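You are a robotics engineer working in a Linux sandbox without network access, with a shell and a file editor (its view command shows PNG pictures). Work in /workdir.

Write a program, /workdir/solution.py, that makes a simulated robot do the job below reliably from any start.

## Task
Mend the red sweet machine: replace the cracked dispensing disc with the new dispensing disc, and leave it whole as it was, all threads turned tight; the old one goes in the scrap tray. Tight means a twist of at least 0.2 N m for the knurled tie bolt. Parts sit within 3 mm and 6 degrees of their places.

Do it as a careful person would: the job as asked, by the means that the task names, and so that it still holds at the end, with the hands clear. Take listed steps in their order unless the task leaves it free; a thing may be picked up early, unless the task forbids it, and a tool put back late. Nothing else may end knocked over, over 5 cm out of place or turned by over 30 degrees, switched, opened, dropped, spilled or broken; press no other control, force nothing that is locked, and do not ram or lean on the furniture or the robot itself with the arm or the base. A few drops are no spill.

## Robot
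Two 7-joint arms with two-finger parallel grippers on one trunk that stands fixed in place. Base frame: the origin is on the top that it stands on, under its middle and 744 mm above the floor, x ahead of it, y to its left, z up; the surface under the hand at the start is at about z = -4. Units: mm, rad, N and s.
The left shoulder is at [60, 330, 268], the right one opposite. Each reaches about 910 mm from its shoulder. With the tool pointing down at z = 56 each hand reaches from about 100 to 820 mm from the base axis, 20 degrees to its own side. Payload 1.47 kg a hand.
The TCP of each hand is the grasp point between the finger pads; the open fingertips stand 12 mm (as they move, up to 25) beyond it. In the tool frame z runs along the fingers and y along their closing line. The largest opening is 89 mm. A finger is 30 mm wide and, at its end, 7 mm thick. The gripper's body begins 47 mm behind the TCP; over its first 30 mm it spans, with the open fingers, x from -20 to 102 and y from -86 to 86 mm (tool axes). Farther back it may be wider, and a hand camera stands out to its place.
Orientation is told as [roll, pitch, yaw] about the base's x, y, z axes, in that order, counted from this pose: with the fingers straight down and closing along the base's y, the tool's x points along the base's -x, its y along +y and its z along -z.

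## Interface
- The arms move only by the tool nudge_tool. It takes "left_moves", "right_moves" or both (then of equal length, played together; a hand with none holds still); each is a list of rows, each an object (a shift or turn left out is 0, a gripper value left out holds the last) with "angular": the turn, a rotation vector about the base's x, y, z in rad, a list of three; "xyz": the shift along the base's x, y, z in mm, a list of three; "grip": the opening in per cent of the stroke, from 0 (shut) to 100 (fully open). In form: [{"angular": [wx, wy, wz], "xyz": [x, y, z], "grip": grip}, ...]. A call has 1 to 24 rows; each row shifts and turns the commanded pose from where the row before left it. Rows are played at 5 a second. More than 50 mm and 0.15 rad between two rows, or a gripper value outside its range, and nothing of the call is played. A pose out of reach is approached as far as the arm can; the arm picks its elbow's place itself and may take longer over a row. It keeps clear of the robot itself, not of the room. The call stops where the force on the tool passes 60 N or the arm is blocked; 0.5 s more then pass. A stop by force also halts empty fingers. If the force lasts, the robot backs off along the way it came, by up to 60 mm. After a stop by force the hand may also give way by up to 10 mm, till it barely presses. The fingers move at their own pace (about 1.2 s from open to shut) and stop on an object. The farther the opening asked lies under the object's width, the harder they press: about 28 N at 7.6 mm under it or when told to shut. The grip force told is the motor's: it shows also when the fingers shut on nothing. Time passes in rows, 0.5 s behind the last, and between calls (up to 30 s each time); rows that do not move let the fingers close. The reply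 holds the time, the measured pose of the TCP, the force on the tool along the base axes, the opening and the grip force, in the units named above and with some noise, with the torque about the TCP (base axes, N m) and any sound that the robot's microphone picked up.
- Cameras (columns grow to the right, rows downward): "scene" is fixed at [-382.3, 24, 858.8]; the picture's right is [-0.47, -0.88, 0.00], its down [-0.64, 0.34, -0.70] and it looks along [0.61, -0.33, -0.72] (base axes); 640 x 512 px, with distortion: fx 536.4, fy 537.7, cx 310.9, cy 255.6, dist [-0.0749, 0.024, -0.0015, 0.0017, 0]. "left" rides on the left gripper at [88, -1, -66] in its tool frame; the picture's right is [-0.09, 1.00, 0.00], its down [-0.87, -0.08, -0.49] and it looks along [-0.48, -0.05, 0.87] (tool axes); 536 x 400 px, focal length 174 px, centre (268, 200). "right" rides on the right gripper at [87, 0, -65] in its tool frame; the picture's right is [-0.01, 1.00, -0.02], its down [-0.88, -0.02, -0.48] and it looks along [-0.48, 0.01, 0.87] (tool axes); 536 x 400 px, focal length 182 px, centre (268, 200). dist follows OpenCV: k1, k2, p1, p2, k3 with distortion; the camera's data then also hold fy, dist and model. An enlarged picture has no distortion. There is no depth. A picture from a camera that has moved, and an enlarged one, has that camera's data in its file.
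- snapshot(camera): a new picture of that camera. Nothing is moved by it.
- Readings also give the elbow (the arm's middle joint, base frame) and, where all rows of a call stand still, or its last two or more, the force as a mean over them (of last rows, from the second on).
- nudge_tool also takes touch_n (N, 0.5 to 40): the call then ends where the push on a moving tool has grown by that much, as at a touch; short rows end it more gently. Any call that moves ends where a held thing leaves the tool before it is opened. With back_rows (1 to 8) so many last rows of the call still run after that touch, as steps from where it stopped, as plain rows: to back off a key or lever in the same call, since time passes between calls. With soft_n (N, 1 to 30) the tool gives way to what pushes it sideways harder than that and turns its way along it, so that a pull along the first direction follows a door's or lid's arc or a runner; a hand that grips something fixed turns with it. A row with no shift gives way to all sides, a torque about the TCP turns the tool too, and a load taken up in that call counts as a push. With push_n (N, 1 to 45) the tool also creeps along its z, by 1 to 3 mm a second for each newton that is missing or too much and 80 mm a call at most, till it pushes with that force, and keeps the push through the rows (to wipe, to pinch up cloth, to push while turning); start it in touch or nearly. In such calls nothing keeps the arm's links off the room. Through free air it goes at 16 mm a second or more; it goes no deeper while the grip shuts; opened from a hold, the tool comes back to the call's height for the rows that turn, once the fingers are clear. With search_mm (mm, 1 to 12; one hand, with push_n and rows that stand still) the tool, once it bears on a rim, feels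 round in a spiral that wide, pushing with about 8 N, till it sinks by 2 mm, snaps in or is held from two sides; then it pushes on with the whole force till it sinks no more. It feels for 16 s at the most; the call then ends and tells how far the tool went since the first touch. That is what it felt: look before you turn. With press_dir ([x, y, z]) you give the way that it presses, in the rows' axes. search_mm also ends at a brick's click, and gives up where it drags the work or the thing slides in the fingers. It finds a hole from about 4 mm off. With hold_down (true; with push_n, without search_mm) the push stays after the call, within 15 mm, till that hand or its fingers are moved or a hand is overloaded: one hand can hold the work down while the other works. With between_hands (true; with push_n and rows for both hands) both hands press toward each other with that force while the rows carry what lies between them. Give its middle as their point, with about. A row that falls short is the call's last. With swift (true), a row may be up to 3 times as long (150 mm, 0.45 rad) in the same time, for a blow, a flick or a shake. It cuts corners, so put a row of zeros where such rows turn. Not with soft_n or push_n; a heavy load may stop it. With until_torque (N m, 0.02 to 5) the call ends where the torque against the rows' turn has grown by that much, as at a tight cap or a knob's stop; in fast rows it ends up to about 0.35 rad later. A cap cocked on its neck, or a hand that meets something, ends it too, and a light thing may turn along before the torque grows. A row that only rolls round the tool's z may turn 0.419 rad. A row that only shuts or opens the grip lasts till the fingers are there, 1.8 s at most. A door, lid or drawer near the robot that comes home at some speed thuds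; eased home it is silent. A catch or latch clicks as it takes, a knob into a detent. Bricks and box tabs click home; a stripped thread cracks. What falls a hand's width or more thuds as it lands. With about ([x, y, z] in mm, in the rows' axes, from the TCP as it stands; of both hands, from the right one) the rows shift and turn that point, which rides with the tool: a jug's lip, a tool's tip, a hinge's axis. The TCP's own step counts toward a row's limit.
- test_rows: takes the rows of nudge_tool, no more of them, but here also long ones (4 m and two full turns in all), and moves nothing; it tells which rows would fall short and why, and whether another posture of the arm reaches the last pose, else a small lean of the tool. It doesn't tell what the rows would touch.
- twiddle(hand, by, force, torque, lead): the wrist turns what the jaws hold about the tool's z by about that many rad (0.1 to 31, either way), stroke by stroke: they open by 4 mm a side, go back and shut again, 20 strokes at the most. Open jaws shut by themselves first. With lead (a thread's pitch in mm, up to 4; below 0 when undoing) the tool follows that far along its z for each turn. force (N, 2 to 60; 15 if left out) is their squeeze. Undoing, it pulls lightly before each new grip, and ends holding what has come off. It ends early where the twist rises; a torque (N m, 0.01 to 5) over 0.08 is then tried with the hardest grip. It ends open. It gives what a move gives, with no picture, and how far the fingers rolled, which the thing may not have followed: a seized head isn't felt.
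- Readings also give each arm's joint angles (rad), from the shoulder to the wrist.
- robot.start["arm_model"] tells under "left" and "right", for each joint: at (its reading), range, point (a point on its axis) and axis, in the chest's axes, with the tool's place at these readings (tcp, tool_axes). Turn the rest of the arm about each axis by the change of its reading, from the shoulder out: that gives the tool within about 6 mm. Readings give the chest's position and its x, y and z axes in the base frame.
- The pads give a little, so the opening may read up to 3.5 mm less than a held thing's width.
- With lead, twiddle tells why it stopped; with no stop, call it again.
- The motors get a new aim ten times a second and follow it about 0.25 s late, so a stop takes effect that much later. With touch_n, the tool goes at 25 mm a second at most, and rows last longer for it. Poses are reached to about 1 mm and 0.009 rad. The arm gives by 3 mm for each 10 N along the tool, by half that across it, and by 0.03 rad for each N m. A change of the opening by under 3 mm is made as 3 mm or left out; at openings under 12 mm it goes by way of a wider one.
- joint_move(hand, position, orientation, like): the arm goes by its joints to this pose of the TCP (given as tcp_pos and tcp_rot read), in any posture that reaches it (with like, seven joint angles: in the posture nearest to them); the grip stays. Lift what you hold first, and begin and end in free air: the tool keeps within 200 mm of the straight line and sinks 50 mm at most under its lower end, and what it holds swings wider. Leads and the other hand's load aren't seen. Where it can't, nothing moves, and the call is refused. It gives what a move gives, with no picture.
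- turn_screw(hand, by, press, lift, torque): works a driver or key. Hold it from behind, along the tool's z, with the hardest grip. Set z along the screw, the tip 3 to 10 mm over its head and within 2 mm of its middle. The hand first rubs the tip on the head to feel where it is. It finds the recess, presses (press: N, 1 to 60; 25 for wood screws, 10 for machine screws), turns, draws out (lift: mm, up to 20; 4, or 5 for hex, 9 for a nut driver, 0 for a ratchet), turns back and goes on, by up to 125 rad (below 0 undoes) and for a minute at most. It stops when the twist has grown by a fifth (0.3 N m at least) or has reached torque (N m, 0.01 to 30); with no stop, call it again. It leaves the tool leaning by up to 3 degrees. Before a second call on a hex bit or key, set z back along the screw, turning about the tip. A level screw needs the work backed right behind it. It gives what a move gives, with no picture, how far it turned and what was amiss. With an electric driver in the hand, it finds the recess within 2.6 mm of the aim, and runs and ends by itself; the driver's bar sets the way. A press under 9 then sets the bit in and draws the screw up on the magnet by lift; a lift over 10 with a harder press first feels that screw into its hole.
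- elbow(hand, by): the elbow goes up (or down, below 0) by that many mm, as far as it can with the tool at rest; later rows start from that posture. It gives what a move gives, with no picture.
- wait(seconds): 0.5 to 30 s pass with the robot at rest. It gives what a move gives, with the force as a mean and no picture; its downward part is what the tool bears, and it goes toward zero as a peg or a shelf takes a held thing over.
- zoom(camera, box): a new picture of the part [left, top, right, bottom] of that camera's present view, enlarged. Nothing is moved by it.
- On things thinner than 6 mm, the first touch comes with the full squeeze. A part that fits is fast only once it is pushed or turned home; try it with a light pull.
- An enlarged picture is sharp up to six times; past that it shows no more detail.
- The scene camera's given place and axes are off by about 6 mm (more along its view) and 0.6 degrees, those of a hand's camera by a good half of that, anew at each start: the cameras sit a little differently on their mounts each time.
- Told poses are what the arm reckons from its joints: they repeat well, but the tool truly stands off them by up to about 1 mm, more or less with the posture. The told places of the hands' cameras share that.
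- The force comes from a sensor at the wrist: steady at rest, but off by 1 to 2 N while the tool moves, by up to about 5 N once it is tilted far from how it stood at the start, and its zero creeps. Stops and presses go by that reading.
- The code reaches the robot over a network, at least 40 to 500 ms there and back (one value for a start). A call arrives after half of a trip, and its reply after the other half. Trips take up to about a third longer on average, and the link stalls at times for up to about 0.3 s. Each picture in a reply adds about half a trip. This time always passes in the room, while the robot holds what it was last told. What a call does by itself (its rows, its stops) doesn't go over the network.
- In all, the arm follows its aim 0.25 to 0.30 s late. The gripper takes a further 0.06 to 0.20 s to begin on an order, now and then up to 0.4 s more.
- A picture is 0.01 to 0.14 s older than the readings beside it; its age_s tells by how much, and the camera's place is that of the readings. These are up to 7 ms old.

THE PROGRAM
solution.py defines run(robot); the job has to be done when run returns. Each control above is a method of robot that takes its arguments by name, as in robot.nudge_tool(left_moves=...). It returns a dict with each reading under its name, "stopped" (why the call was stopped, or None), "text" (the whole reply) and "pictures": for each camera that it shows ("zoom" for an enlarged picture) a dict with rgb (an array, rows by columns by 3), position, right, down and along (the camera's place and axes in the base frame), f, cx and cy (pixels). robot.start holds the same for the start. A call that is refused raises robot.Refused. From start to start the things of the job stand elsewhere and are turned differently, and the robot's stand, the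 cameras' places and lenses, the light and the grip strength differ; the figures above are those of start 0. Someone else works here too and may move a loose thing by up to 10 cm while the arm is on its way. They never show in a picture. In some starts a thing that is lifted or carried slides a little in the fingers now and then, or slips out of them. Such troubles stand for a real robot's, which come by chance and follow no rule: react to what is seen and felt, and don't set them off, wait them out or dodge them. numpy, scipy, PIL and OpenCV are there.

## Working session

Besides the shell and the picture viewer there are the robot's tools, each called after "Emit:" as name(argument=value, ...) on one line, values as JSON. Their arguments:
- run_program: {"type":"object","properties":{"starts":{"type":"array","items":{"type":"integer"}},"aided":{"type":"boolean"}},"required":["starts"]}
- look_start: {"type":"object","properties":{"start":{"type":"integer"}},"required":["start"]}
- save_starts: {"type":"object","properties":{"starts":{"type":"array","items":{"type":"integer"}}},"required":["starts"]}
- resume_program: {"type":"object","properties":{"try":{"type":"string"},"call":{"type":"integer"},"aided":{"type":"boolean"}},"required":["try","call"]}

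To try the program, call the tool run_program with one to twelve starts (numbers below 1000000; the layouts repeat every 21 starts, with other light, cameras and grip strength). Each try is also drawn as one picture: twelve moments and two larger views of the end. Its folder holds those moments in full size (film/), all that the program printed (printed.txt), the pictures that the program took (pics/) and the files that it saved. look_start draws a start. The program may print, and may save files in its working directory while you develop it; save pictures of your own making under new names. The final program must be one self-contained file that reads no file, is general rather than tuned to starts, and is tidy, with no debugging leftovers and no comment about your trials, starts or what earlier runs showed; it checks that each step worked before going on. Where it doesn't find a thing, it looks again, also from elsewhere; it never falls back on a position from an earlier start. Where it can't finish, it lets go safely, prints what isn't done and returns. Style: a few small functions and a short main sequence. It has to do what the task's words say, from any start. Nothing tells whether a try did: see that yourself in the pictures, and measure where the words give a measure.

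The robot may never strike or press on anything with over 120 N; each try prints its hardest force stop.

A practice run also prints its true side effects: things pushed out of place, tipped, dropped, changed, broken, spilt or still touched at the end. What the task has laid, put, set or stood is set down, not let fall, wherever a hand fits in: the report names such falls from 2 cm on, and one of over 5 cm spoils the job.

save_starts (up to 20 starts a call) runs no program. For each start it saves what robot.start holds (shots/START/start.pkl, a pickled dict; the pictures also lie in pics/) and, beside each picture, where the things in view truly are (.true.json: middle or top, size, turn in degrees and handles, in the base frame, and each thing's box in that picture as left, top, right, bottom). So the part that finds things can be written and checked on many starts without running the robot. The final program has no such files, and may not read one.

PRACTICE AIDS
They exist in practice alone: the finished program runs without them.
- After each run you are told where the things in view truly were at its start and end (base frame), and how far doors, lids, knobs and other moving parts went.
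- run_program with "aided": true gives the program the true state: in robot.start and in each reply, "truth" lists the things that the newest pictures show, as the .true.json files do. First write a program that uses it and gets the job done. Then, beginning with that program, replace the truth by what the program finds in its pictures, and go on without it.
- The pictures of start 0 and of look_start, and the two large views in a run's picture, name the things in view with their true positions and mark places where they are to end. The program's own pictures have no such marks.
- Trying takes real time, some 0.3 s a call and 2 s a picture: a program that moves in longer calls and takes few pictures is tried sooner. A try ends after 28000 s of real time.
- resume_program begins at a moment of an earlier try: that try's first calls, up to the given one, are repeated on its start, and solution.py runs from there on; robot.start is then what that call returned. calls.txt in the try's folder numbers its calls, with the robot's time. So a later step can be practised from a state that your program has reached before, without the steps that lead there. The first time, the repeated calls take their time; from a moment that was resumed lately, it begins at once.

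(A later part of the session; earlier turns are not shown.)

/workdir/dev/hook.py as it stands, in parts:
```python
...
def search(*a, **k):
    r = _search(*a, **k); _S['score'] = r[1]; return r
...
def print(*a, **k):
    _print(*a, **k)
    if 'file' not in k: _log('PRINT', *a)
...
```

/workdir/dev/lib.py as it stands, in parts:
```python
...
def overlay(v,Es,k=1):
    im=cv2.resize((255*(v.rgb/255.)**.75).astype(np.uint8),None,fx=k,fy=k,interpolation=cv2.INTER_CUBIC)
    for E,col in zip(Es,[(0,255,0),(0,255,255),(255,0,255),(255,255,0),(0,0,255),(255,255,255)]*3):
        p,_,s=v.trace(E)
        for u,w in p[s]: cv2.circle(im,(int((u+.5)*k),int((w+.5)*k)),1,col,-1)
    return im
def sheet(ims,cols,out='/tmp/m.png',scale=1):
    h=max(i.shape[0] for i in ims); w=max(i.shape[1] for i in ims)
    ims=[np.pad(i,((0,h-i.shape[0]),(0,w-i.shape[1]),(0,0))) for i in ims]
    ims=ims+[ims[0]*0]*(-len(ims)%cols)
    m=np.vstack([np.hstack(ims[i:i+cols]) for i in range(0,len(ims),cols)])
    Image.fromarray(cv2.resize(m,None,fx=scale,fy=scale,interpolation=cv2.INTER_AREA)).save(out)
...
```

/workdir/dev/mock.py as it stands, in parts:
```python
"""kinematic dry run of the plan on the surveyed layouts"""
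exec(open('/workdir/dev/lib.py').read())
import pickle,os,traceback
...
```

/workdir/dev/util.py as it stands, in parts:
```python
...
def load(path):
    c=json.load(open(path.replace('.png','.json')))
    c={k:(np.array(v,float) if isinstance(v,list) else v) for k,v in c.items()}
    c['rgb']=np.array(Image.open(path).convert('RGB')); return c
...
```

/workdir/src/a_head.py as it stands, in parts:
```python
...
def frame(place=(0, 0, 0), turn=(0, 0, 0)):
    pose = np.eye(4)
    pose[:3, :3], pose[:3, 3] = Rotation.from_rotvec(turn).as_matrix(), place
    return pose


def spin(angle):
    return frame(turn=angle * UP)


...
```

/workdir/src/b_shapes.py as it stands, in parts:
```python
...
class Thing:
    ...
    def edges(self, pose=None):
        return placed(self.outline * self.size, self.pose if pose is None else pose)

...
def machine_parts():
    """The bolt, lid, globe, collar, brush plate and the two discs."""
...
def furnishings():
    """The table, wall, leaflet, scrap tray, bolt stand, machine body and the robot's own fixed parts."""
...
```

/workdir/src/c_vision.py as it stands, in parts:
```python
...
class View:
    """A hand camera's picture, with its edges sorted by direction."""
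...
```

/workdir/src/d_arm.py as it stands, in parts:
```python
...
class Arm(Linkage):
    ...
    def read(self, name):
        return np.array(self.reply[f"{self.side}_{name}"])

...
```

```bash
cd /workdir; cat /tmp/mock_all.txt; for s in 0 1 2 3 5 10; do echo "--- $s"; grep -v '   \. ' runs/015_start$s/log.txt | head -12 | cut -c1-230; done
```

```text
Trying again: no clear way was found for the arm.
Trying again: no clear way was found for the arm.
Trying again: no clear way was found for the arm.
Trying again: no clear way was found for the arm.
Trying again: no clear way was found for the arm.
Trying again: no clear way was found for the arm.
42  cal knob5.8 R:tie-50 R:lid0 R:glo0 R:col0 R:bru-17 R:cra-17 R:new32 R:bru-17 R:col0 R:glo0 R:lid0 R:tie-50 knob-5.8 | jumps 37 rad 41 cpu 22
43  cal knob5.8 R:tie-50 R:lid0 R:glo0 R:col0 R:bru0 R:cra0 R:new0 R:bru0 R:col0 R:glo0 R:lid0 R:tie-50 knob-5.8 | jumps 43 rad 36 cpu 52
44  cal knob5.8 R:tie-50 R:lid0 R:glo0 R:col0 R:bru0 R:cra0 R:new0 R:bru0 R:col0 R:glo0 R:lid0 R:tie-50 knob-5.8 | jumps 36 rad 46 cpu 137
45  cal knob5.8 L:tie-50 L:lid0 L:glo0 L:col0 L:bru0 L:cra17 L:new-17 L:bru0 L:col0 L:glo0 L:lid0 L:tie-50 knob-5.8 | jumps 43 rad 57 cpu 142
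46  cal knob3.0 R:tie-50 R:lid0 R:glo0 R:col0 R:bru0 R:cra0 R:new17 R:bru0 R:col0 R:glo0 R:lid0 R:tie-50 knob-5.8 | jumps 42 rad 47 cpu 55
47  FAIL the new disc was not found | jumps 0 rad 0 cpu 26
48  cal knob5.8 L:tie-50 L:lid0 L:glo0 L:col0 L:bru0 L:cra0 L:new0 L:bru0 L:col0 L:glo0 L:lid0 L:tie-50 knob-5.8 | jumps 40 rad 38 cpu 44
49  cal knob5.8 L:tie-50 L:lid0 L:glo0 L:col0 L:bru0 L:cra17 L:new-17 L:bru-17 L:col0 L:glo0 L:lid0 L:tie-50 knob-5.8 | jumps 38 rad 51 cpu 46
50  cal knob5.8 R:tie-50 R:lid0 R:glo0 R:col0 R:bru-17 R:cra-17 R:new17 R:bru-17 R:col0 R:glo0 R:lid0 R:tie-50 knob-5.8 | jumps 51 rad 60 cpu 57
51  cal knob5.8 L:tie-50 L:lid0 L:glo0 L:col0 NOROUTE NOROUTE FAIL no clear way was found for the arm | jumps 13 rad 10 cpu 49
52  cal knob5.8 L:tie-50 L:lid0 L:glo0 L:col0 L:bru0 L:cra0 L:new0 L:bru0 L:col0 L:glo0 L:lid0 L:tie-50 knob-5.8 | jumps 55 rad 58 cpu 54
53  BAD-scrap tray cal knob5.8 L:tie-50 L:lid0 L:glo0 L:col0 L:bru0 L:cra0 L:new-32 L:bru0 L:col0 L:glo0 L:lid0 L:tie-50 knob-5.8 | jumps 42 rad 47 cpu 58
54  cal knob5.8 R:tie-50 R:lid0 R:glo0 R:col0 R:bru0 R:cra32 R:new0 R:bru0 R:col0 R:glo0 R:lid0 R:tie-50 knob-5.8 | jumps 38 rad 46 cpu 79
55  cal knob5.8 R:tie-50 R:lid0 R:glo0 R:col0 R:bru-17 R:cra17 FAIL the new disc could not be moved | jumps 26 rad 23 cpu 92
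56  cal knob5.8 R:tie-50 R:lid0 R:glo0 R:col0 R:bru17 R:cra32 R:new0 R:bru0 R:col0 R:glo0 R:lid0 R:tie-50 knob-5.8 | jumps 38 rad 51 cpu 65
57  cal knob5.8 R:tie-50 R:lid0 R:glo0 R:col0 R:bru0 R:cra0 R:new0 R:bru0 R:col0 R:glo0 R:lid0 R:tie-50 knob-5.8 | jumps 35 rad 31 cpu 63
58  cal knob5.8 R:tie-50 R:lid0 R:glo0 R:col0 R:bru-17 R:cra0 FAIL the new disc could not be moved | jumps 27 rad 23 cpu 62
59  NO-leaflet cal knob5.8 R:tie-50 R:lid0 R:glo0 NOROUTE R:glo0 R:col0 NOROUTE R:col0 NOROUTE R:col0 NOROUTE R:col0 NOROUTE R:col0 R:bru-17 R:cra-17 R:new17 R:bru-17 R:col0 R:glo0 R:lid0 R:tie-50 knob-5.8 | jumps 59 rad 58 cpu 83
60  cal knob5.8 R:tie-50 R:lid0 R:glo0 R:col0 R:bru0 R:cra0 R:new0 R:bru0 R:col0 R:glo0 R:lid0 R:tie-50 knob-5.8 | jumps 38 rad 44 cpu 49
61  cal knob4.5 R:tie-50 R:lid0 R:glo0 R:col17 FAIL the brush plate could not be moved | jumps 27 rad 21 cpu 45
62  cal knob5.8 R:tie-50 R:lid0 R:glo0 R:col0 R:bru0 R:cra0 R:new0 R:bru0 R:col0 R:glo0 R:lid0 R:tie-50 knob-5.8 | jumps 34 rad 32 cpu 54
--- 0
 14   17.7 find_on_table machine None score 0.47 [ 180.29 -164.21  -11.  ] yaw -0.0 size 0.967  err [  -3.71   -5.21 -147.73] true yaw -53.0 tilt 0 z [170.0, 207.0] cpu 2.3
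 14   17.7 find_on_table leaflet None score 0.43 [464.64 -27.88  -3.64] yaw -69.5 size 1.070   cpu 5.5
 14   17.7 find_on_table new disc None score 0.35 [  88.93 -479.78   -5.3 ] yaw 84.8 size 0.938  err [-1.07 -9.78 -0.7 ] true yaw 84.0 tilt 0 z [-4.0, 23.0] cpu 5.4
 14   17.7 find_on_table scrap tray None score 0.34 [ 269.24 -554.13  -11.  ] yaw 107.5 size 0.958  err [-3.76  6.87 -6.67] true yaw -74.0 tilt 0 z [-4.0, 26.0] cpu 5.8
 14   17.7 find_on_table bolt stand None score 0.36 [ 103.98 -675.05   -2.61] yaw 24.0 size 0.930   cpu 3.9
 26   62.0 calibrate machine None score 0.28 [ 187.29 -161.77   -4.22] yaw -0.0 size 0.933 moved [7.01 2.44 6.78] err [   3.29   -2.77 -142.8 ] true yaw -53.0 tilt 0 z [170.0, 207.0] cpu 2.1
 26   62.0 camera [1.37 3.45 9.05] [ 0.47 -0.48  2.12]
 26   62.0 ===== unscrew 
 28   66.0 measure lid True score 0.45 [ 184.24 -162.77  166.49] yaw -0.0 size 0.933 moved [-3.05 -1.   -0.7 ] err [ 0.24 -3.77 -3.33] true yaw -53.0 tilt 0 z [170.0, 207.0] cpu 0.3
 72  151.1 ===== take_off tie bolt
 74  154.7 measure tie bolt True score 0.22 [ 187.09 -164.06  209.2 ] yaw -56.3 size 0.933 moved [ 2.84 -1.29  0.61] err [ 4.09 -1.06 -1.69] true yaw 114.0 tilt 0 z [95.0, 227.0] cpu 0.4
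 84  171.8 measure tie bolt True score 0.36 [ 360.22 -370.05    7.29] yaw -33.8 size 0.933 moved [-2.42  0.87 -2.01] err [-4.08  2.55 -2.44] true yaw 76.0 tilt 84 z [-19.0, 29.0] cpu 0.4
--- 1
 14   18.3 find_on_table machine None score 0.36 [ 433.9 -170.7  -11. ] yaw -0.0 size 1.045  err [  -0.1    -2.7  -161.61] true yaw 131.0 tilt 0 z [186.0, 226.0] cpu 2.5
 14   18.3 find_on_table leaflet None score 0.37 [ 550.75 -578.06  -11.  ] yaw 137.8 size 1.039   cpu 5.4
 14   18.3 find_on_table new disc None score 0.42 [288.57 -65.35 -11.  ] yaw 99.9 size 1.048  err [-2.43 -0.35 -4.81] true yaw -139.0 tilt 0 z [-5.0, 24.0] cpu 5.4
 14   18.3 find_on_table scrap tray None score 0.42 [139.75  85.98 -11.  ] yaw 141.4 size 0.997   cpu 5.7
 14   18.3 find_on_table bolt stand None score 0.32 [289.26 240.17 -11.  ] yaw 77.9 size 1.039   cpu 3.7
 26   62.8 calibrate machine None score 0.34 [ 433.92 -168.18   -4.45] yaw -0.0 size 1.034 moved [0.02 2.52 6.55] err [  -0.08   -0.18 -155.66] true yaw 131.0 tilt 0 z [186.0, 226.0] cpu 2.1
 26   62.8 camera [-0.83  4.45  2.59] [ 0.14  0.08 -0.67]
 26   62.8 ===== unscrew 
 28   71.8 measure lid True score 0.44 [ 433.84 -168.    185.72] yaw -0.0 size 1.034 moved [-0.08  0.17  0.15] err [-0.16 -0.   -0.12] true yaw 131.0 tilt 0 z [186.0, 226.0] cpu 0.3
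 72  161.2 ===== take_off tie bolt
 74  164.3 measure tie bolt False score 0.14 [ 433.84 -168.    230.87] yaw -40.0 size 1.034 moved [0. 0. 0.] err [-0.16 -0.   -0.44] true yaw -62.0 tilt 0 z [104.0, 248.0] cpu 0.4
 74  164.3 PRINT Trying again: the tie bolt is not where it should be.
--- 2
 14   17.8 find_on_table machine None score 0.47 [ 418.09 -205.33  -11.  ] yaw -0.0 size 1.039  err [   0.09   -3.33 -161.96] true yaw 167.0 tilt 0 z [187.0, 226.0] cpu 2.5
 14   17.8 find_on_table leaflet None score 0.41 [ 312.55 -519.76   -5.63] yaw 129.7 size 0.930   cpu 5.4
 14   17.8 find_on_table new disc None score 0.43 [348.67  74.24 -10.96] yaw 75.1 size 1.015  err [-0.33  2.24 -7.25] true yaw -166.0 tilt 0 z [-3.0, 26.0] cpu 5.4
 14   17.8 find_on_table scrap tray None score 0.42 [ 94.89 153.82 -11.  ] yaw 112.7 size 0.941   cpu 5.6
 14   17.8 find_on_table bolt stand None score 0.42 [209.97 343.07 -10.93] yaw 87.9 size 1.019   cpu 3.6
 26   63.6 calibrate machine None score 0.31 [ 413.61 -204.16  -18.67] yaw -0.0 size 1.045 moved [-4.48  1.17 -7.67] err [  -4.39   -2.16 -169.29] true yaw 167.0 tilt 0 z [187.0, 226.0] cpu 2.0
 26   63.6 camera [-0.55 -1.78  5.81] [-0.07  0.12 -1.8 ]
 26   63.6 ===== unscrew 
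 28   69.0 measure lid True score 0.49 [ 418.83 -196.97  173.7 ] yaw -0.0 size 1.045 moved [5.22 7.19 0.33] err [  0.83   5.03 -11.92] true yaw 167.0 tilt 0 z [187.0, 226.0] cpu 0.3
 72  157.3 ===== take_off tie bolt
 74  160.8 measure tie bolt False score 0.15 [ 418.83 -196.97  219.1 ] yaw -80.0 size 1.045 moved [0. 0. 0.] err [ -1.17   1.03 -12.8 ] true yaw -36.0 tilt 1 z [104.0, 248.0] cpu 0.4
 74  160.8 PRINT Trying again: the tie bolt is not where it should be.
--- 3
 14   17.0 find_on_table machine None score 0.43 [185.74 164.43  -3.47] yaw -0.0 size 1.000  err [   0.74    1.43 -150.45] true yaw -137.0 tilt 0 z [181.0, 219.0] cpu 2.3
 14   17.0 find_on_table leaflet None score 0.51 [517.71 527.97  -6.69] yaw -89.6 size 1.016   cpu 5.4
 14   17.0 find_on_table new disc None score 0.34 [ 24.79 114.21  -8.12] yaw 84.7 size 0.983  err [-2.21 -0.79 -3.86] true yaw 85.0 tilt 0 z [-4.0, 24.0] cpu 5.5
 14   17.0 find_on_table scrap tray None score 0.48 [ 256.69 -142.38   -7.36] yaw 104.2 size 0.950  err [ 0.69 -3.38 -4.15] true yaw -76.0 tilt 0 z [-4.0, 28.0] cpu 5.8
 14   17.0 find_on_table bolt stand None score 0.41 [  86.63 -130.44  -11.  ] yaw 55.1 size 1.030   cpu 4.0
 26   63.8 calibrate machine None score 0.54 [184.96 163.01  -3.26] yaw -0.0 size 0.997 moved [-0.78 -1.43  0.21] err [  -0.04    0.01 -150.4 ] true yaw -137.0 tilt 0 z [181.0, 219.0] cpu 2.1
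 26   63.8 camera [-1.42  1.06  4.32] [ 0.12  0.35 -0.21]
 26   63.8 ===== unscrew 
 28   68.5 measure lid True score 0.44 [185.52 163.22 180.58] yaw -0.0 size 0.997 moved [0.56 0.22 0.51] err [0.52 0.22 0.03] true yaw -137.0 tilt 0 z [181.0, 219.0] cpu 0.3
 79  165.6 ===== take_off tie bolt
 81  168.1 measure tie bolt False score 0.13 [185.52 163.22 223.97] yaw -140.0 size 0.997 moved [0. 0. 0.] err [-0.48  0.22 -1.4 ] true yaw 3.0 tilt 0 z [102.0, 241.0] cpu 0.4
 81  168.1 PRINT Trying again: the tie bolt is not where it should be.
--- 5
 14   20.7 find_on_table machine None score 0.43 [157.83 165.72 -11.  ] yaw -0.0 size 0.955  err [  -4.17    3.72 -147.37] true yaw -71.0 tilt 0 z [169.0, 205.0] cpu 2.4
 14   20.7 find_on_table leaflet None score 0.46 [467.33 422.2   -5.39] yaw -93.4 size 0.996   cpu 5.4
 14   20.7 find_on_table new disc None score 0.35 [-44.61 146.17 -10.66] yaw 10.6 size 0.960  err [-8.61  3.17 -5.75] true yaw -111.0 tilt 0 z [-5.0, 22.0] cpu 5.5
 14   20.7 find_on_table scrap tray None score 0.51 [ 171.94 -127.79  -11.  ] yaw 107.9 size 0.948   cpu 5.8
 14   20.7 find_on_table bolt stand None score 0.32 [  47.75 -198.38    0.37] yaw 46.2 size 0.930   cpu 3.9
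 26   70.6 calibrate machine None score 0.29 [161.6  162.08  -2.67] yaw -0.0 size 0.939 moved [ 3.77 -3.64  8.33] err [  -0.4     0.08 -139.91] true yaw -71.0 tilt 0 z [169.0, 205.0] cpu 2.2
 26   70.6 camera [-6.75  0.39  1.68] [-0.01  0.74 -0.46]
 26   70.6 ===== unscrew 
 28   75.2 measure lid True score 0.43 [161.39 162.69 170.28] yaw -0.0 size 0.939 moved [-0.21  0.61  0.4 ] err [-0.61  0.69  1.59] true yaw -71.0 tilt 0 z [169.0, 205.0] cpu 0.3
 65  154.8 ===== take_off tie bolt
 67  158.1 measure tie bolt True score 0.24 [159.47 163.32 210.14] yaw -134.4 size 0.939 moved [-1.92  0.63 -1.38] err [-3.53  0.32  0.91] true yaw 122.0 tilt 0 z [94.0, 225.0] cpu 0.4
 78  178.5 measure tie bolt True score 0.39 [340.08 -19.2    6.22] yaw -89.6 size 0.939 moved [ 1.29 -0.71 -4.72] err [-0.29 -0.2  -2.54] true yaw 179.0 tilt 84 z [-18.0, 26.0] cpu 0.4
--- 10
 14   16.8 find_on_table machine None score 0.39 [304.57 -68.89 -11.  ] yaw -0.0 size 1.006  err [  -0.43   -1.89 -151.68] true yaw 44.0 tilt 0 z [175.0, 213.0] cpu 2.3
 14   16.8 find_on_table leaflet None score 0.44 [ 430.81 -546.89  -11.  ] yaw 121.5 size 0.956   cpu 5.3
 14   16.8 find_on_table new disc None score 0.36 [307.76 145.21 -11.  ] yaw 65.1 size 1.005  err [-0.24  0.21 -1.43] true yaw -172.0 tilt 0 z [-9.0, 19.0] cpu 5.5
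 14   16.8 find_on_table scrap tray None score 0.37 [115.29 100.67 -10.75] yaw 120.1 size 0.981   cpu 5.8
 14   16.8 find_on_table bolt stand None score 0.34 [215.8  215.35 -11.  ] yaw 38.2 size 1.017   cpu 4.0
 26   62.8 calibrate machine None score 0.55 [304.94 -66.47  -9.56] yaw -0.0 size 1.005 moved [0.36 2.42 1.44] err [  -0.06    0.53 -150.3 ] true yaw 44.0 tilt 0 z [175.0, 213.0] cpu 2.3
 26   62.8 camera [ 1.71 -1.81  4.88] [ 0.22 -0.47  1.05]
 26   62.8 ===== unscrew 
 28   70.0 measure lid True score 0.46 [304.73 -66.97 174.61] yaw -0.0 size 1.005 moved [-0.21 -0.49 -0.52] err [-0.27  0.03  0.21] true yaw 44.0 tilt 0 z [175.0, 213.0] cpu 0.3
 65  143.0 ===== take_off tie bolt
 67  145.3 measure tie bolt True score 0.25 [306.52 -68.73 215.52] yaw -83.2 size 1.005 moved [ 1.79 -1.76 -3.8 ] err [ 1.52 -1.73 -3.24] true yaw -122.0 tilt 0 z [95.0, 234.0] cpu 0.4
 77  164.2 measure tie bolt True score 0.35 [474.59  20.6    2.96] yaw 100.5 size 1.005 moved [-0.1   4.72 -2.05] err [-1.64 -1.01 -2.13] true yaw 18.0 tilt 84 z [-27.0, 28.0] cpu 0.4
```

```bash
cd /workdir; ls runs/015_start2/pics | head -60 | tr '\n' ' '; cat runs/015_start2/pics/018_zoom.json | head -c 700; echo; head -c 600 runs/015_start2/calls.txt; sed -n 14,30p runs/015_start2/calls.txt | cut -c1-160; cat /tmp/noroute.txt | head -40
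```

```text
000_left.json 000_left.png 000_right.json 000_right.png 000_scene.json 000_scene.png 001_left.json 001_left.png 003_left.json 003_left.png 006_left.json 006_left.png 008_left.json 008_left.png 009_right.json 009_right.png 012_right.json 012_right.png 014_right.json 014_right.png 017_right.json 017_right.png 022_zoom.json 022_zoom.png 025_zoom.json 025_zoom.png 028_zoom.json 028_zoom.png 030_zoom.json 030_zoom.png 032_zoom.json 032_zoom.png 035_zoom.json 035_zoom.png 094_zoom.json 094_zoom.png 097_zoom.json 097_zoom.png 100_zoom.json 100_zoom.png 103_zoom.json 103_zoom.png 106_zoom.json 106_zoom.png 118_zoom.json 118_zoom.png 121_zoom.json 121_zoom.png 127_zoom.json 127_zoom.png 134_zoom.json 134_zoom.png 141_zoom.json 141_zoom.png 148_zoom.json 148_zoom.png 154_zoom.json 154_zoom.png 161_zoom.json 161_zoom.png 
1 0.2 s snapshot
2 3.0 s joint_move
3 3.1 s snapshot
4 5.9 s joint_move
5 6.0 s snapshot
6 8.8 s joint_move
7 8.9 s snapshot
8 9.2 s snapshot
9 11.9 s joint_move
10 12.1 s snapshot
11 14.9 s joint_move
12 15.1 s snapshot
13 17.8 s joint_move
14 17.9 s snapshot
15 46.5 s joint_move
16 49.1 s joint_move
17 51.1 s joint_move
18 51.4 s zoom
19 53.0 s joint_move
20 53.2 s zoom
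21 59.1 s joint_move
22 59.2 s zoom
23 60.6 s joint_move
24 60.8 s zoom
25 63.6 s joint_move
26 63.8 s zoom
27 69.0 s joint_move
28 69.2 s zoom
29 71.2 s nudge_tool
30 73.1 s nudge_tool
31 74.8 s nudge_tool
32 78.5 s nudge_to14 17.9 s snapshot
15 46.5 s joint_move
16 49.1 s joint_move
17 51.1 s joint_move
18 51.4 s zoom
19 53.0 s joint_move
20 53.2 s zoom
21 59.1 s joint_move
22 59.2 s zoom
23 60.6 s joint_move
24 60.8 s zoom
25 63.6 s joint_move
26 63.8 s zoom
27 69.0 s joint_move
28 69.2 s zoom
29 71.2 s nudge_tool
30 73.1 s nudge_tool
51
 cal knob5.8 L:tie-50 L:lid0 L:glo0 L:col0 NOROUTE
ends
[[ 0.57 -0.09  0.01  2.12  0.    1.11 -1.73]
 [-1.93 -0.44  0.68  2.62  0.35  0.91  1.68]]
[36.6  36.58 36.57 36.55 36.53 36.52 29.49 20.92 14.07  9.26  8.22 11.54 18.56 26.66 33.03]
[[431.58 451.07 464.3  471.17 471.68 465.86 453.81 435.69 411.74 382.26 347.67 308.48 265.32 218.96 170.33]
 [ 90.56 139.9  190.65 242.09 293.52 344.2  393.42 440.44 484.54 524.96 560.97 591.82 616.79 635.22 646.51]
 [235.83 233.12 230.1  226.67 222.75 218.28 213.21 207.5  201.12 194.09 186.41 178.1  169.21 159.8  149.94]]
[ 243.85 -484.22  498.1 ]
51
 cal knob5.8 L:tie-50 L:lid0 L:glo0 L:col0 NOROUTE NOROUTE
ends
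[[ 0.57 -0.09  0.01  2.12  0.    1.11 -1.73]
 [-1.94 -0.48  0.8   2.61  0.43  0.93  0.95]]
[36.6  36.59 36.58 36.56 36.55 36.53 29.27 20.7  13.88  9.15  8.27 11.77 18.97 25.39 31.55]
[[431.58 449.15 461.49 468.56 470.3  466.7  457.74 443.45 423.88 399.12 369.35 334.81 295.9  253.13 207.21]
 [ 90.56 135.96 182.52 229.75 277.14 324.19 370.36 415.12 457.87 497.98 534.76 567.49 595.4  617.7  633.61]
 [235.83 234.56 232.86 230.6  227.65 223.92 219.32 213.8  207.32 199.9  191.53 182.27 172.19 161.38 149.94]]
[ 243.85 -484.22  498.1 ]
59
 NO-leaflet cal knob5.8 R:tie-50 R:lid0 R:glo0 NOROUTE
ends
[[ 1.38 -0.73 -0.06  2.45 -0.04  1.43 -1.28]
 [ 0.81  0.58  1.31  1.82 -0.6   1.22 -0.32]]
[ 36.68  36.67  36.67  32.79  23.42  10.29  -7.57 -24.21 -31.02 -30.92 -34.39 -21.16  -4.96  22.81  31.5 ]
[[ 133.37  134.92  133.25  128.28  119.96  108.24   93.09   74.58   52.9    28.45    1.83  -26.06  -54.02  -80.6  -104.06]
 [ -70.02  -52.52  -33.54  -13.55    6.91   27.25   46.96   65.64   83.06   99.21  114.25  128.53  142.53  156.76  171.7 ]
 [ 301.74  297.02  289.92  280.21  267.95  253.51  237.61  221.2   205.5   191.85  181.64  176.22  176.74  184.11  198.86]]
[225.18 615.82 398.  ]
59
 NO-leaflet cal knob5.8 R:tie-50 R:lid0 R:glo0 NOROUTE R:glo0 R:col0 NOROUTE
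ends
[[ 1.15 -0.8   0.03  2.7   0.02  1.25 -0.73]
 [-2.23 -1.1  -1.58  1.82 -1.11  1.45 -1.56]]
[ 36.62  36.63  36.63  36.64  36.64  36.65  36.65  36.66  36.66  36.67  18.15 -14.81 -52.9  -58.02  32.78]
[[ 153.93  243.39  314.45  351.29  342.51  283.72  179.     41.01 -110.59 -251.99 -359.17 -412.   -397.93 -314.59 -170.61]
 [ -96.56 -138.15 -217.47 -325.67 -447.4  -563.07 -651.97 -695.98 -683.05 -609.85 -483.   -318.62 -140.16   25.14  150.69]
 [ 226.83  257.46  285.49  309.67  328.85  342.    348.25  347.02  337.99  321.19  297.02  266.26  230.03  189.81  147.33]]
[225.18 615.82 398.  ]cat: runs/015_start2/pics/018_zoom.json: No such file or directory
```

```bash
cd /workdir; cat >> dev/lib.py <<'EOF'
import json,os,pickle
def rpics(run,kind='zoom'):
    d=glob.glob(f'/workdir/runs/{run}')[0]; return sorted(glob.glob(f'{d}/pics/*_{kind}.png'),key=lambda p:int(os.path.basename(p).split('_')[0]))
def rv(p): return View(util.load(p))
def bycall(run):
    """call number -> picture path"""
    d=glob.glob(f'/workdir/runs/{run}')[0]; L=[l.split() for l in open(d+'/calls.txt')]
    return dict(zip([int(l[0]) for l in L if l[3]=='zoom'],rpics(run)))
EOF
cat > /tmp/a.py <<'EOF'
exec(open('/workdir/dev/lib.py').read())
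M=furnishings()[5]; ims=[]
for run,p,sz in (('015_start2',(418,-202,-3),1.034),('015_start0',(184,-159,-4),.947)):
    M.size=sz
    for f in rpics(run)[:6]:
        v=rv(f); ims.append(overlay(v,[M.edges(frame(p))])); print(v.rgb.shape,v.f)
sheet(ims,4,scale=.6)
EOF
python3 /tmp/a.py
```

```text
(400, 536, 3) 655.7
(400, 536, 3) 555.1
(400, 536, 3) 590.1
(400, 536, 3) 511.7
(400, 536, 3) 594.1
(400, 536, 3) 586.2
(400, 536, 3) 749.3
(400, 536, 3) 636.6
(400, 536, 3) 673.1
(400, 536, 3) 583.3
(400, 536, 3) 671.8
(400, 536, 3) 666.9
```

View /tmp/m.png

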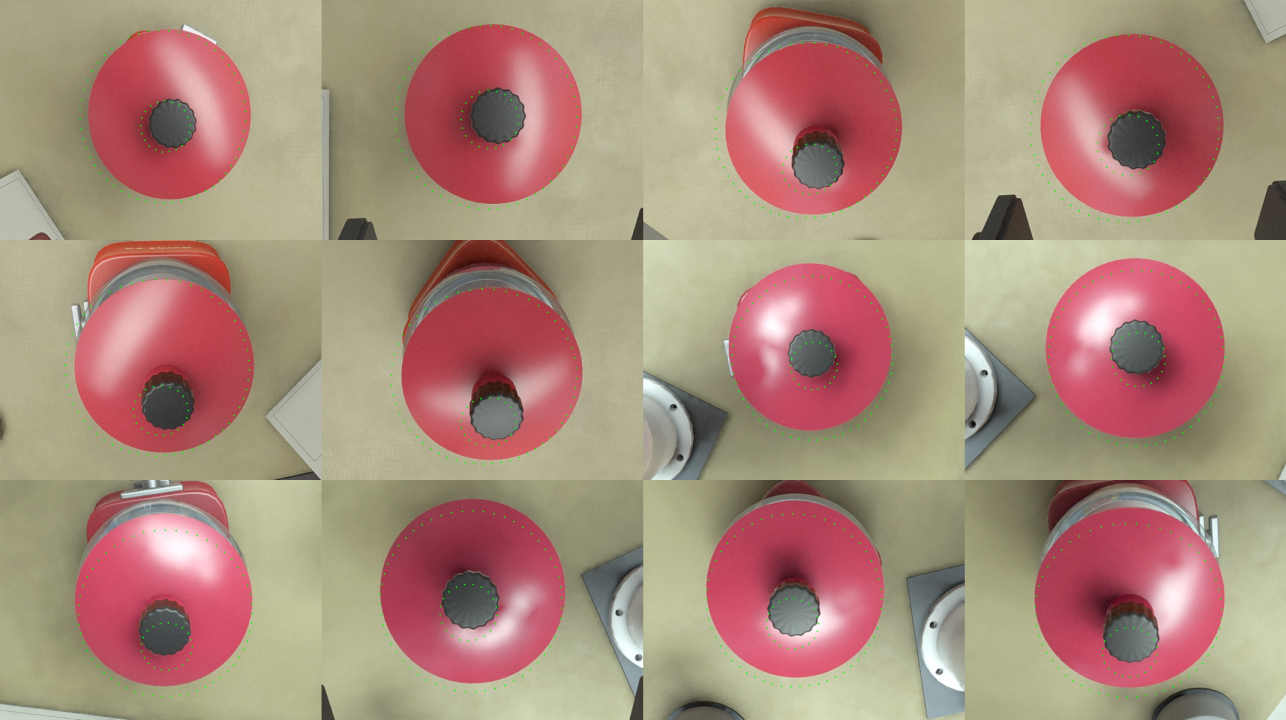

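```bash
cd /workdir; grep -v '   \. ' runs/015_start5/log.txt | sed -n '13,75p' | sed 's/size [0-9.]*//; s/cpu.*//; s/  */ /g' | cut -c1-200; echo; sed -n '/take_off lid/,$p' runs/015_start10/log.txt | sed 's/size [0-9.]*//; s/cpu.*//; s/  */ /g' | cut -c1-200 | tail -52
```

```text
 78 178.5 ===== take_off lid
 80 183.8 measure lid True score 0.60 [160.26 164.38 169.98] yaw -0.0 moved [-1.14 1.68 -0.3 ] err [-0.74 0.38 1.29] true yaw -72.0 tilt 0 z [169.0, 206.0] 
 90 202.2 measure lid True score 0.60 [478.04 54.45 -4.24] yaw -45.0 moved [-0.98 -0.35 -1.57] err [-0.96 0.45 1.07] true yaw -117.0 tilt 0 z [-5.0, 31.0] 
 90 202.2 ===== take_off globe
 92 208.4 measure globe True score 0.20 [169.36 163.08 99.7 ] yaw -0.0 moved [7.76 1. 1.16] err [ 8.36 -0.92 2.66] true yaw -71.0 tilt 0 z [97.0, 176.0] 
102 227.0 measure globe True score 0.28 [226.13 557.75 2.85] yaw 90.0 moved [ 1. -0.19 5.51] err [0.13 1.75 6.81] true yaw 17.0 tilt 0 z [-5.0, 74.0] 
102 227.0 ===== note_turn brush plate
104 231.1 measure brush plate True score 0.44 [162.1 163.46 87.65] yaw -70.7 moved [-4.29 0.76 -0.56] err [0.1 0.46 1.85] true yaw -71.0 tilt 0 z [86.0, 111.0] 
104 231.1 ===== take_off collar
106 235.2 measure collar True score 0.49 [162.48 162.17 74.13] yaw -70.7 moved [-3.91 -0.52 -1.4 ] err [-1.52 -0.83 0.09] true yaw -74.0 tilt 0 z [74.0, 105.0] 
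116 254.1 measure collar True score 0.50 [ 397.25 -150.32 -5.07] yaw -90.0 moved [ 0.66 -6.11 -2.4 ] err [-1.75 -0.32 -0.11] true yaw -92.0 tilt 0 z [-5.0, 27.0] 
116 254.1 ===== take_off brush plate
118 258.3 measure brush plate True score 0.49 [162.21 163.43 87.16] yaw -70.6 moved [ 1.05 0.1 -0.49] err [0.21 0.43 1.36] true yaw -71.0 tilt 0 z [86.0, 111.0] 
129 279.3 measure brush plate True score 0.62 [ 45.36 600.66 -3.62] yaw 90.6 moved [-0.27 0.53 -0.95] err [ 0.36 -1.34 1.58] true yaw 90.0 tilt 0 z [-5.0, 19.0] 
129 279.3 ===== note_turn cracked disc
132 285.0 measure cracked disc True score 0.61 [161.55 163.16 74.42] yaw 49.5 moved [-0.86 -0.21 -1.01] err [-0.45 0.16 1.04] true yaw -71.0 tilt 0 z [74.0, 101.0] 
132 285.0 ===== scrap cracked disc
134 289.8 measure cracked disc True score 0.60 [162.65 163.24 74.16] yaw 49.6 moved [ 1.1 0.08 -0.26] err [0.65 0.24 0.77] true yaw -71.0 tilt 0 z [74.0, 101.0] 
144 308.0 measure cracked disc True score 0.63 [ 173.1 -127.43 -1.08] yaw 27.7 moved [ 1.16 0.36 -2.41] err [0.1 0.57 0.54] true yaw -93.0 tilt 0 z [-1.0, 26.0] 
144 308.0 ===== fit new disc
148 320.4 measure new disc True score 0.64 [-35.92 142.06 -4.62] yaw 10.5 moved [ 8.69 -4.11 -1.96] err [ 0.08 -0.94 -0.01] true yaw -111.0 tilt 0 z [-5.0, 22.0] 
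156 335.9 held new disc None [ 2.7 -0.02 -1.93] [-0.01 -1.63 0. ] err [-2.26 -0.37 -1.61] true yaw 48.0 tilt 0 z [190.0, 217.0]
199 389.6 PRINT Trying again: the new disc does not go into its seat.
208 408.1 measure new disc True score 0.65 [167.06 738.96 -4.79] yaw -114.5 moved [-0.27 0.31 -2.12] err [ 0.06 -0.04 -0.17] true yaw 124.0 tilt 0 z [-5.0, 22.0] 
211 414.2 PRINT Trying again: the fingers did not close on the new disc.
215 422.3 measure new disc False score 0.05 [167.06 738.96 -4.79] yaw -114.5 moved [0. 0. 0.] err [ 61.06 -16.04 -0.17] true yaw 121.0 tilt 0 z [-5.0, 22.0] 
215 422.3 PRINT Trying again: the new disc is not where it should be.
220 429.3 measure new disc True score 0.65 [106.71 753.67 -4.45] yaw 2.2 moved [-0.45 1.13 -1.78] err [ 0.71 -1.33 0.17] true yaw 121.0 tilt 0 z [-5.0, 22.0] 
220 429.3 find_again new disc None score 0.65 [106.71 753.67 -4.45] yaw 2.2 moved [-60.36 14.71 0.34] err [ 0.71 -1.33 0.17] true yaw 121.0 tilt 0 z [-5.0, 22.0] 
222 435.3 measure new disc True score 0.65 [106.05 753.12 -4.45] yaw 2.4 moved [-0.66 -0.55 -0. ] err [ 0.05 -1.88 0.16] true yaw 121.0 tilt 0 z [-5.0, 22.0] 
229 449.4 held new disc None [-3.71 2.14 2.12] [0.95 1.64 0. ] err [ 1.89 -2.15 2.07] true yaw -72.0 tilt 0 z [189.0, 216.0]
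272 502.6 PRINT Trying again: the new disc does not go into its seat.
281 522.1 measure new disc True score 0.65 [166.08 735.04 -4.32] yaw -66.8 moved [-1.25 -3.61 -1.65] err [ 0.08 -0.96 0.29] true yaw 52.0 tilt 0 z [-5.0, 22.0] 
288 536.8 held new disc None [ 1.3 -0.77 -2.48] [-0.91 -1.57 0.01] err [-1.31 0.69 -1.28] true yaw -72.0 tilt 0 z [190.0, 217.0]
306 561.0 measure new disc True score 0.63 [161.87 163.04 74.16] yaw 169.1 moved [-0.61 -0.3 -1.28] err [-0.13 0.04 0.77] true yaw -72.0 tilt 0 z [74.0, 101.0] 
306 561.0 ===== fit brush plate
309 567.0 measure brush plate True score 0.60 [ 45.22 600.66 -4.1 ] yaw 90.7 moved [-0.14 0. -0.47] err [ 0.22 -1.34 1.11] true yaw 90.0 tilt 0 z [-5.0, 19.0] 
316 580.6 held brush plate None [ 1.66 -0. -0.08] [-0. -0.06 -0. ] err [ 0.3 -1.38 0.26] true yaw -71.0 tilt 0 z [202.0, 227.0]
328 597.0 measure brush plate True score 0.48 [162.39 163.04 87.54] yaw -70.2 moved [ 0.35 -0.08 -0.67] err [-0.61 0.04 1.74] true yaw -71.0 tilt 1 z [86.0, 111.0] 
328 597.0 ===== fit collar
330 602.9 measure collar True score 0.48 [ 397.22 -150.06 -5.23] yaw -90.0 moved [-0.03 0.26 -0.17] err [-1.78 -0.06 -0.27] true yaw -92.0 tilt 0 z [-5.0, 27.0] 
336 615.0 held collar None [ 0.09 1.27 -0.34] [-0.06 0. 0. ] err [ 0.52 -0.22 0.18] true yaw -73.0 tilt 0 z [191.0, 223.0]
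342 625.5 measure collar True score 0.47 [161.12 163.54 73.93] yaw -70.7 moved [-1.08 0.46 -1.6 ] err [-0.88 -0.46 -0.11] true yaw -74.0 tilt 0 z [74.0, 105.0] 
342 625.5 ===== fit globe
344 632.5 measure globe True score 0.31 [227.8 557.46 2.93] yaw 90.0 moved [ 1.67 -0.3 0.08] err [1.8 1.46 6.89] true yaw 17.0 tilt 0 z [-5.0, 74.0] 
347 638.5 PRINT Trying again: the fingers did not close on the globe.
351 647.0 measure globe True score 0.30 [227.85 559.33 2.77] yaw 90.0 moved [ 0.05 1.87 -0.16] err [1.85 1.33 6.73] true yaw 15.0 tilt 0 z [-5.0, 74.0] 
354 652.8 PRINT Trying again: the fingers did not close on the globe.
358 661.6 measure globe True score 0.32 [229.62 560.87 2.95] yaw 90.0 moved [1.77 1.54 0.19] err [1.62 0.87 6.91] true yaw 13.0 tilt 0 z [-5.0, 74.0] 
361 667.8 PRINT Trying again: the fingers did not close on the globe.
365 676.0 measure globe True score 0.31 [229.44 562.46 2.94] yaw 90.0 moved [-0.18 1.59 -0.02] err [1.44 1.46 6.9 ] true yaw 11.0 tilt 0 z [-5.0, 74.0] 
370 686.5 PRINT Trying again: the globe slipped out of the fingers.
375 692.6 measure globe False score 0.07 [432.21 448.55 1.33] yaw 80.0 moved [0. 0. 0.] err [130.21 -42.45 -13.71] true yaw 106.0 tilt 90 z [-9.0, 116.0] 
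379 701.0 measure globe False score 0.03 [123.01 374.16 1.33] yaw 80.0 moved [0. 0. 0.] err [-178.99 -116.84 -13.71] true yaw 106.0 tilt 90 z [-9.0, 116.0] 
383 711.2 measure globe False score 0.05 [ 97.84 366.29 -2.67] yaw 80.0 moved [0. 0. 0.] err [-204.16 -124.71 -17.71] true yaw 106.0 tilt 90 z [-9.0, 116.0] 
388 720.6 measure globe False score 0.03 [667.36 427.13 0.2 ] yaw 80.0 moved [0. 0. 0.] err [365.36 -63.87 -14.84] true yaw 106.0 tilt 90 z [-9.0, 116.0] 
394 732.0 measure globe False score 0.03 [720. 557.31 -2.58] yaw 80.0 moved [0. 0. 0.] err [418. 66.31 -17.62] true yaw 106.0 tilt 90 z [-9.0, 116.0] 
394 732.0 PRINT Trying again: the globe is lost.
402 744.3 measure globe False score 0.05 [621.29 489.02 1.33] yaw 80.0 moved [0. 0. 0.] err [319.29 -1.98 -13.71] true yaw 106.0 tilt 90 z [-9.0, 116.0] 
408 755.2 measure globe False score 0.04 [559.12 676.46 -2.67] yaw 80.0 moved [0. 0. 0.] err [257.12 185.46 -17.71] true yaw 106.0 tilt 90 z [-9.0, 116.0] 
413 764.6 measure globe False score 0.04 [618.51 344.13 -2.09] yaw 80.0 moved [0. 0. 0.] err [ 316.51 -146.87 -17.13] true yaw 106.0 tilt 90 z [-9.0, 116.0] 
419 779.3 measure globe False score 0.05 [512.16 150.51 -2.67] yaw 80.0 moved [0. 0. 0.] err [ 210.16 -340.49 -17.71] true yaw 106.0 tilt 90 z [-9.0, 116.0] 
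426 792.9 measure globe True score 0.10 [ 40.83 317.75 1.68] yaw 80.0 moved [-8.64 -0.81 4.35] err [-261.17 -173.25 -13.36] true yaw 106.0 tilt 90 z [-9.0, 116.0] 

 91 188.9 measure globe True score 0.24 [311.3 -76.74 101.48] yaw -0.0 moved [ 6.37 -10.26 2.72] err [ 5.3 -10.74 3.18] true yaw 44.0 tilt 0 z [99.0, 182.0] 
 92 190.8 . nudge l 3r [ 6.2 -10.7 -90.7] 0.00 > [361.9 -77.8 221.5] F [ 0.2 0.3 -0.1] T [-0.04 0.03 0. ] w 24.0 
 93 192.6 . nudge l 6r [ 0.2 1.1 -21.4] -0.01 {'touch_n': 4} > [361.7 -75.6 199.9] F [ 0.1 0.2 -0.2] T [-0.02 0.02 0. ] w 24.0 
 94 194.0 . nudge l 1r [0. 0. 0.] 0.00 > [361.9 -75.6 200.5] F [-1.1 2.2 1.7] T [ 0.09 0.12 -0.08] w 5.1 
 95 196.4 . nudge l 9r [ 0. 0. 112.3] 0.00 > [362.1 -75.4 312.6] F [ 0. 0.1 -1.4] T [-0.02 -0.06 0. ] w 4.9 
 96 198.1 . joint l [ 1.05 0.59 0.03 1.3 -0.02 1.25 0.15] > [ 363.1 -224.2 204. ] F [ 0.1 0.7 -1.5] T [-0.07 -0.03 0. ] w 4.9 
 97 199.7 . nudge l 4r [ -0.8 1.4 -100.5] -0.01 > [ 361.6 -223. 103.6] F [ 0.2 0.3 -1.6] T [ 0. -0.02 -0.01] w 4.9 
 98 201.2 . nudge l 9r [ 0. 0. -26.] 0.00 {'touch_n': 3} > [ 361.7 -222.7 94.7] F [ 0. 0.2 -1.3] T [ 0. -0.05 0. ] w 4.9 stopped in row 5 (left hand): the force on the tool changed by as much as was a
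 99 202.8 . nudge l 1r [0. 0. 0.] 0.00 > [ 361.8 -222.8 94.8] F [ 0. 0.4 -0.2] T [-0.06 0. -0.01] w 24.0 
100 204.4 . nudge l 4r [ 0. 0. 115.] 0.00 > [ 362. -222.7 210.1] F [0.2 0.2 0.2] T [-0.03 0.03 0. ] w 24.0 
101 204.4 measure globe True score 0.30 [ 318.9 -248.74 -2.07] yaw 36.9 moved [-3.05 5.8 7.49] err [ 1.9 -0.74 7.63] true yaw 85.0 tilt 0 z [-9.0, 74.0] 
101 204.4 ===== note_turn brush plate
102 206.9 . joint l [ 0.94 -0.13 0.07 2.08 0.02 1.09 -0.04] > [301.3 -62.2 272.5] F [-0.1 0.3 0.3] T [-0.04 -0.02 -0.01] w 24.0 
103 206.9 measure brush plate True score 0.43 [303.42 -63.03 78.74] yaw 42.4 moved [-6.3 11.16 -8.96] err [-1.58 3.97 -8.19] true yaw 44.0 tilt 0 z [87.0, 113.0] 
103 206.9 ===== take_off collar
104 210.0 . joint l [ 0.99 0. 0.13 2.02 -0. 1.11 -0.04] > [264.2 -94.5 233.4] F [ 0.3 0. -0.4] T [0. 0.05 0. ] w 24.0 
105 210.0 measure collar True score 0.49 [306.48 -68.25 74.68] yaw 42.4 moved [-3.24 5.93 0.54] err [ 0.48 -0.25 0.76] true yaw 45.0 tilt 0 z [74.0, 107.0] 
106 211.8 . nudge l 3r [ -3.3 6.3 -92.4] 0.00 > [260.7 -87.9 141.1] F [ 0.2 -0.1 0. ] T [0.02 0.03 0. ] w 30.0 
107 213.6 . nudge l 6r [ 0.2 -0.3 -22.1] -0.00 {'touch_n': 4} > [260.6 -87.4 118.4] F [ 0.1 0.3 -0.4] T [-0.03 0.01 0.01] w 30.0 
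108 215.1 . nudge l 1r [0. 0. 0.] 0.00 > [260.5 -87.3 118.2] F [ 0. -0.1 -0.3] T [-0.03 0.01 -0.03] w 17.3 
109 217.5 . nudge l 9r [ 0. 0. 115.2] 0.00 > [261. -87.8 234.2] F [ 0.4 0.3 -2.6] T [-0.07 0.16 0. ] w 17.3 
110 223.5 . joint l [ 1.04 -0.5 -0.02 2.26 -0.08 1.82 -0.09] > [192.6 152.6 306.4] F [ 0.1 0.2 -2.9] T [-0.03 0.11 0.01] w 17.3 
111 225.9 . joint l [ 2.44 -0.93 0.33 2.43 -0.5 2.18 0.71] > [ 40.9 218.5 391. ] F [-0.2 2.9 -0.3] T [-0.19 0.31 -0.37] w 17.3 
112 228.3 . joint l [ 2.35 -0.47 0.11 2.73 0.07 0.89 -0.21] > [-175.6 138.1 149.7] F [ 0.1 0.4 -2. ] T [0.03 0.07 0.01] w 17.3 
113 229.7 . nudge l 4r [ 0.3 0.4 -101.7] 0.00 > [-176.3 138.2 48.2] F [ 0.1 0.1 -1.6] T [0.08 0.07 0. ] w 17.3 
114 231.6 . nudge l 9r [ 0. 0. -26.] 0.00 {'touch_n': 3} > [-175.9 138.5 34.8] F [ 0.3 0.1 -2.1] T [0.07 0.1 0. ] w 17.3 stopped in row 7 (left hand): the force on the tool changed by as much as was a
115 232.6 . nudge l 1r [0. 0. 0.] 0.00 > [-176. 138.4 34.9] F [ 0.3 0.1 -0.1] T [-0.02 0.05 0. ] w 30.0 
116 234.0 . nudge l 4r [ 0. 0. 115.] 0.00 > [-175.2 139.4 149.7] F [0.2 0.3 0. ] T [-0.05 0.04 0.01] w 30.0 
117 234.0 measure collar True score 0.52 [-150.99 94.94 -9.26] yaw -40.8 moved [ 0.02 -0.25 0.3 ] err [ 0.01 -1.06 0.82] true yaw -37.0 tilt 0 z [-9.0, 24.0] 
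117 234.0 ===== take_off brush plate
117 234.0 REFUSED joint_move it found no way there; nothing moved
117 234.0 PRINT Trying again: a move was refused: it found no way there; nothing moved.
118 241.2 . nudge l 1r [0. 0. 0.] 0.00 > [-175.5 139.2 149.6] F [ 0.2 0.4 -0.3] T [-0.06 0.03 0. ] w 30.0 
119 247.0 . joint l [ 1.49 -1.27 -0.01 2.89 -0.8 2.06 -1.05] > [243.5 319.1 290.1] F [-1. 2.7 0. ] T [-0.23 -0.08 -0.34] w 30.0 
120 249.3 . joint l [ 1. 0.06 0. 1.95 -0. 1.13 -1.4 ] > [322.5 -82.1 234.9] F [-0.1 0. -0.2] T [-0.01 -0.01 0. ] w 30.0 
121 249.3 measure brush plate True score 0.46 [305. -66.39 88.2 ] yaw 43.2 moved [ 3.39 -6.66 9.45] err [0. 0.61 1.26] true yaw 44.0 tilt 0 z [87.0, 113.0] 
122 251.0 . nudge l 3r [ 3.1 -6.2 -83.4] 0.01 > [325. -88.5 150.9] F [ 0.4 0. -0.1] T [-0.01 0.07 0. ] w 30.0 
123 252.8 . nudge l 6r [ 0.6 0.2 -21.4] -0.00 {'touch_n': 4} > [325.8 -88.2 130.2] F [0.1 0.2 0. ] T [-0.03 0.01 0. ] w 30.0 
124 254.2 . nudge l 1r [0. 0. 0.] 0.00 > [325.8 -88.2 130. ] F [ 0.1 0. -0.1] T [-0.01 0.03 0.01] w 16.7 
125 256.5 . nudge l 8r [ 0. 0. 104.9] 0.00 > [325.5 -88.1 235.5] F [ 0.1 -0.2 -0.8] T [ 0.02 0.02 -0.01] w 16.7 
125 256.5 PRINT Trying again: no clear way was found for the arm.
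126 261.8 . joint l [ 0.97 0.08 0.04 1.92 -0.01 1.14 -1.38] > [325.5 -88.2 235.2] F [ 0.2 0. -0.2] T [0. 0.03 0. ] w 0.0 stopped (left hand): the held thing left the tool; the commanded pose is now th
126 261.8 PRINT The job is not finished: the brush plate slipped out of the fingers.
126 261.8 end sweet machine body [311.0, -73.0, 48.0] 44.0 0 [-9.0, 104.0]
126 261.8 end new dispensing disc [308.0, 145.0, 5.0] -172.0 0 [-9.0, 19.0]
126 261.8 end brush plate [307.0, -75.0, 114.0] 45.0 8 [92.0, 136.0]
126 261.8 end globe collar [-151.0, 96.0, 7.0] -37.0 0 [-9.0, 24.0]
126 261.8 end sweet machine globe [317.0, -248.0, 32.0] 85.0 0 [-9.0, 74.0]
126 261.8 end sweet machine lid [459.0, -205.0, 10.0] 36.0 0 [-9.0, 29.0]
126 261.8 end knurled tie bolt [486.0, -31.0, 0.0] 18.0 84 [-27.0, 28.0]
126 261.8 end cracked dispensing disc [305.0, -67.0, 88.0] 44.0 0 [74.0, 102.0]
126 261.8 end scrap tray [116.0, 107.0, 5.0] 120.0 0 [-9.0, 20.0]
```

```bash
cd /workdir; cat >> dev/lib.py <<'EOF'
import re
def events(run):
    """measure/held events of a logged run: dicts with call, name, view (calibrated), true centre, yaw"""
    d=glob.glob(f'/workdir/runs/{run}')[0]; P=bycall(run); S=pickle.load(open(d+'/states.pkl','rb')); out=[]; side=None
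    last=S[max(S)]; st=util.load(d+'/pics/000_left.png')
    for l in open(d+'/log.txt'):
        w=l.split()
        if len(w)>4 and w[2]=='.': side={'l':'left','r':'right'}[w[4]]; width=float(re.search(r' w (\S+)',l).group(1))
        m=re.match(r' *(\d+) +\S+ (measure|held) (.*?) (True|False|None|[\d.]+) ',l)
        if not m or int(m.group(1)) not in P: continue
        A=[np.array(a.replace(',',' ').split(),float) for a in re.findall(r'\[([^\]]*)\]',l)]
        v=rv(P[int(m.group(1))]); v.raw=v.pose.copy(); fx=last['fix'][side]
        if fx is not None: v.pose=v.pose@fx
        e=dict(call=int(m.group(1)),kind=m.group(2),name=m.group(3),view=v,A=A,line=l,size=last['things']['machine']['size'],side=side,width=width,run=run)
        t=re.search(r'true yaw (\S+) tilt (\S+)',l)
        if t: e['tyaw']=np.radians(float(t.group(1))); e['tilt']=float(t.group(2))
        if e['kind']=='measure':
            e['pos']=A[0]; e['yaw']=np.radians(float(re.search(r' yaw (\S+)',l).group(1)))
            if t: e['true']=A[0]-A[2]
        out.append(e)
    return out
PARTS={p.name:p for p in machine_parts()}
EOF
cat > /tmp/a.py <<'EOF'
exec(open('/workdir/dev/lib.py').read())
ims=[]
for run in '015_start5','015_start10':
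    for e in events(run):
        if e['call'] in (92,102,344,91,101,67,103) and e['kind']=='measure':
            p=PARTS[e['name']]; p.size=e['size']
            ims.append(overlay(e['view'],[p.edges(frame(e['true'])@spin(e['yaw']))]))
for e in events('015_start5'):
    if e['call'] in(156,): ims.append(overlay(e['view'],[]))
sheet(ims,3,scale=.9)
EOF
python3 /tmp/a.py
```

```text
(no output)
```

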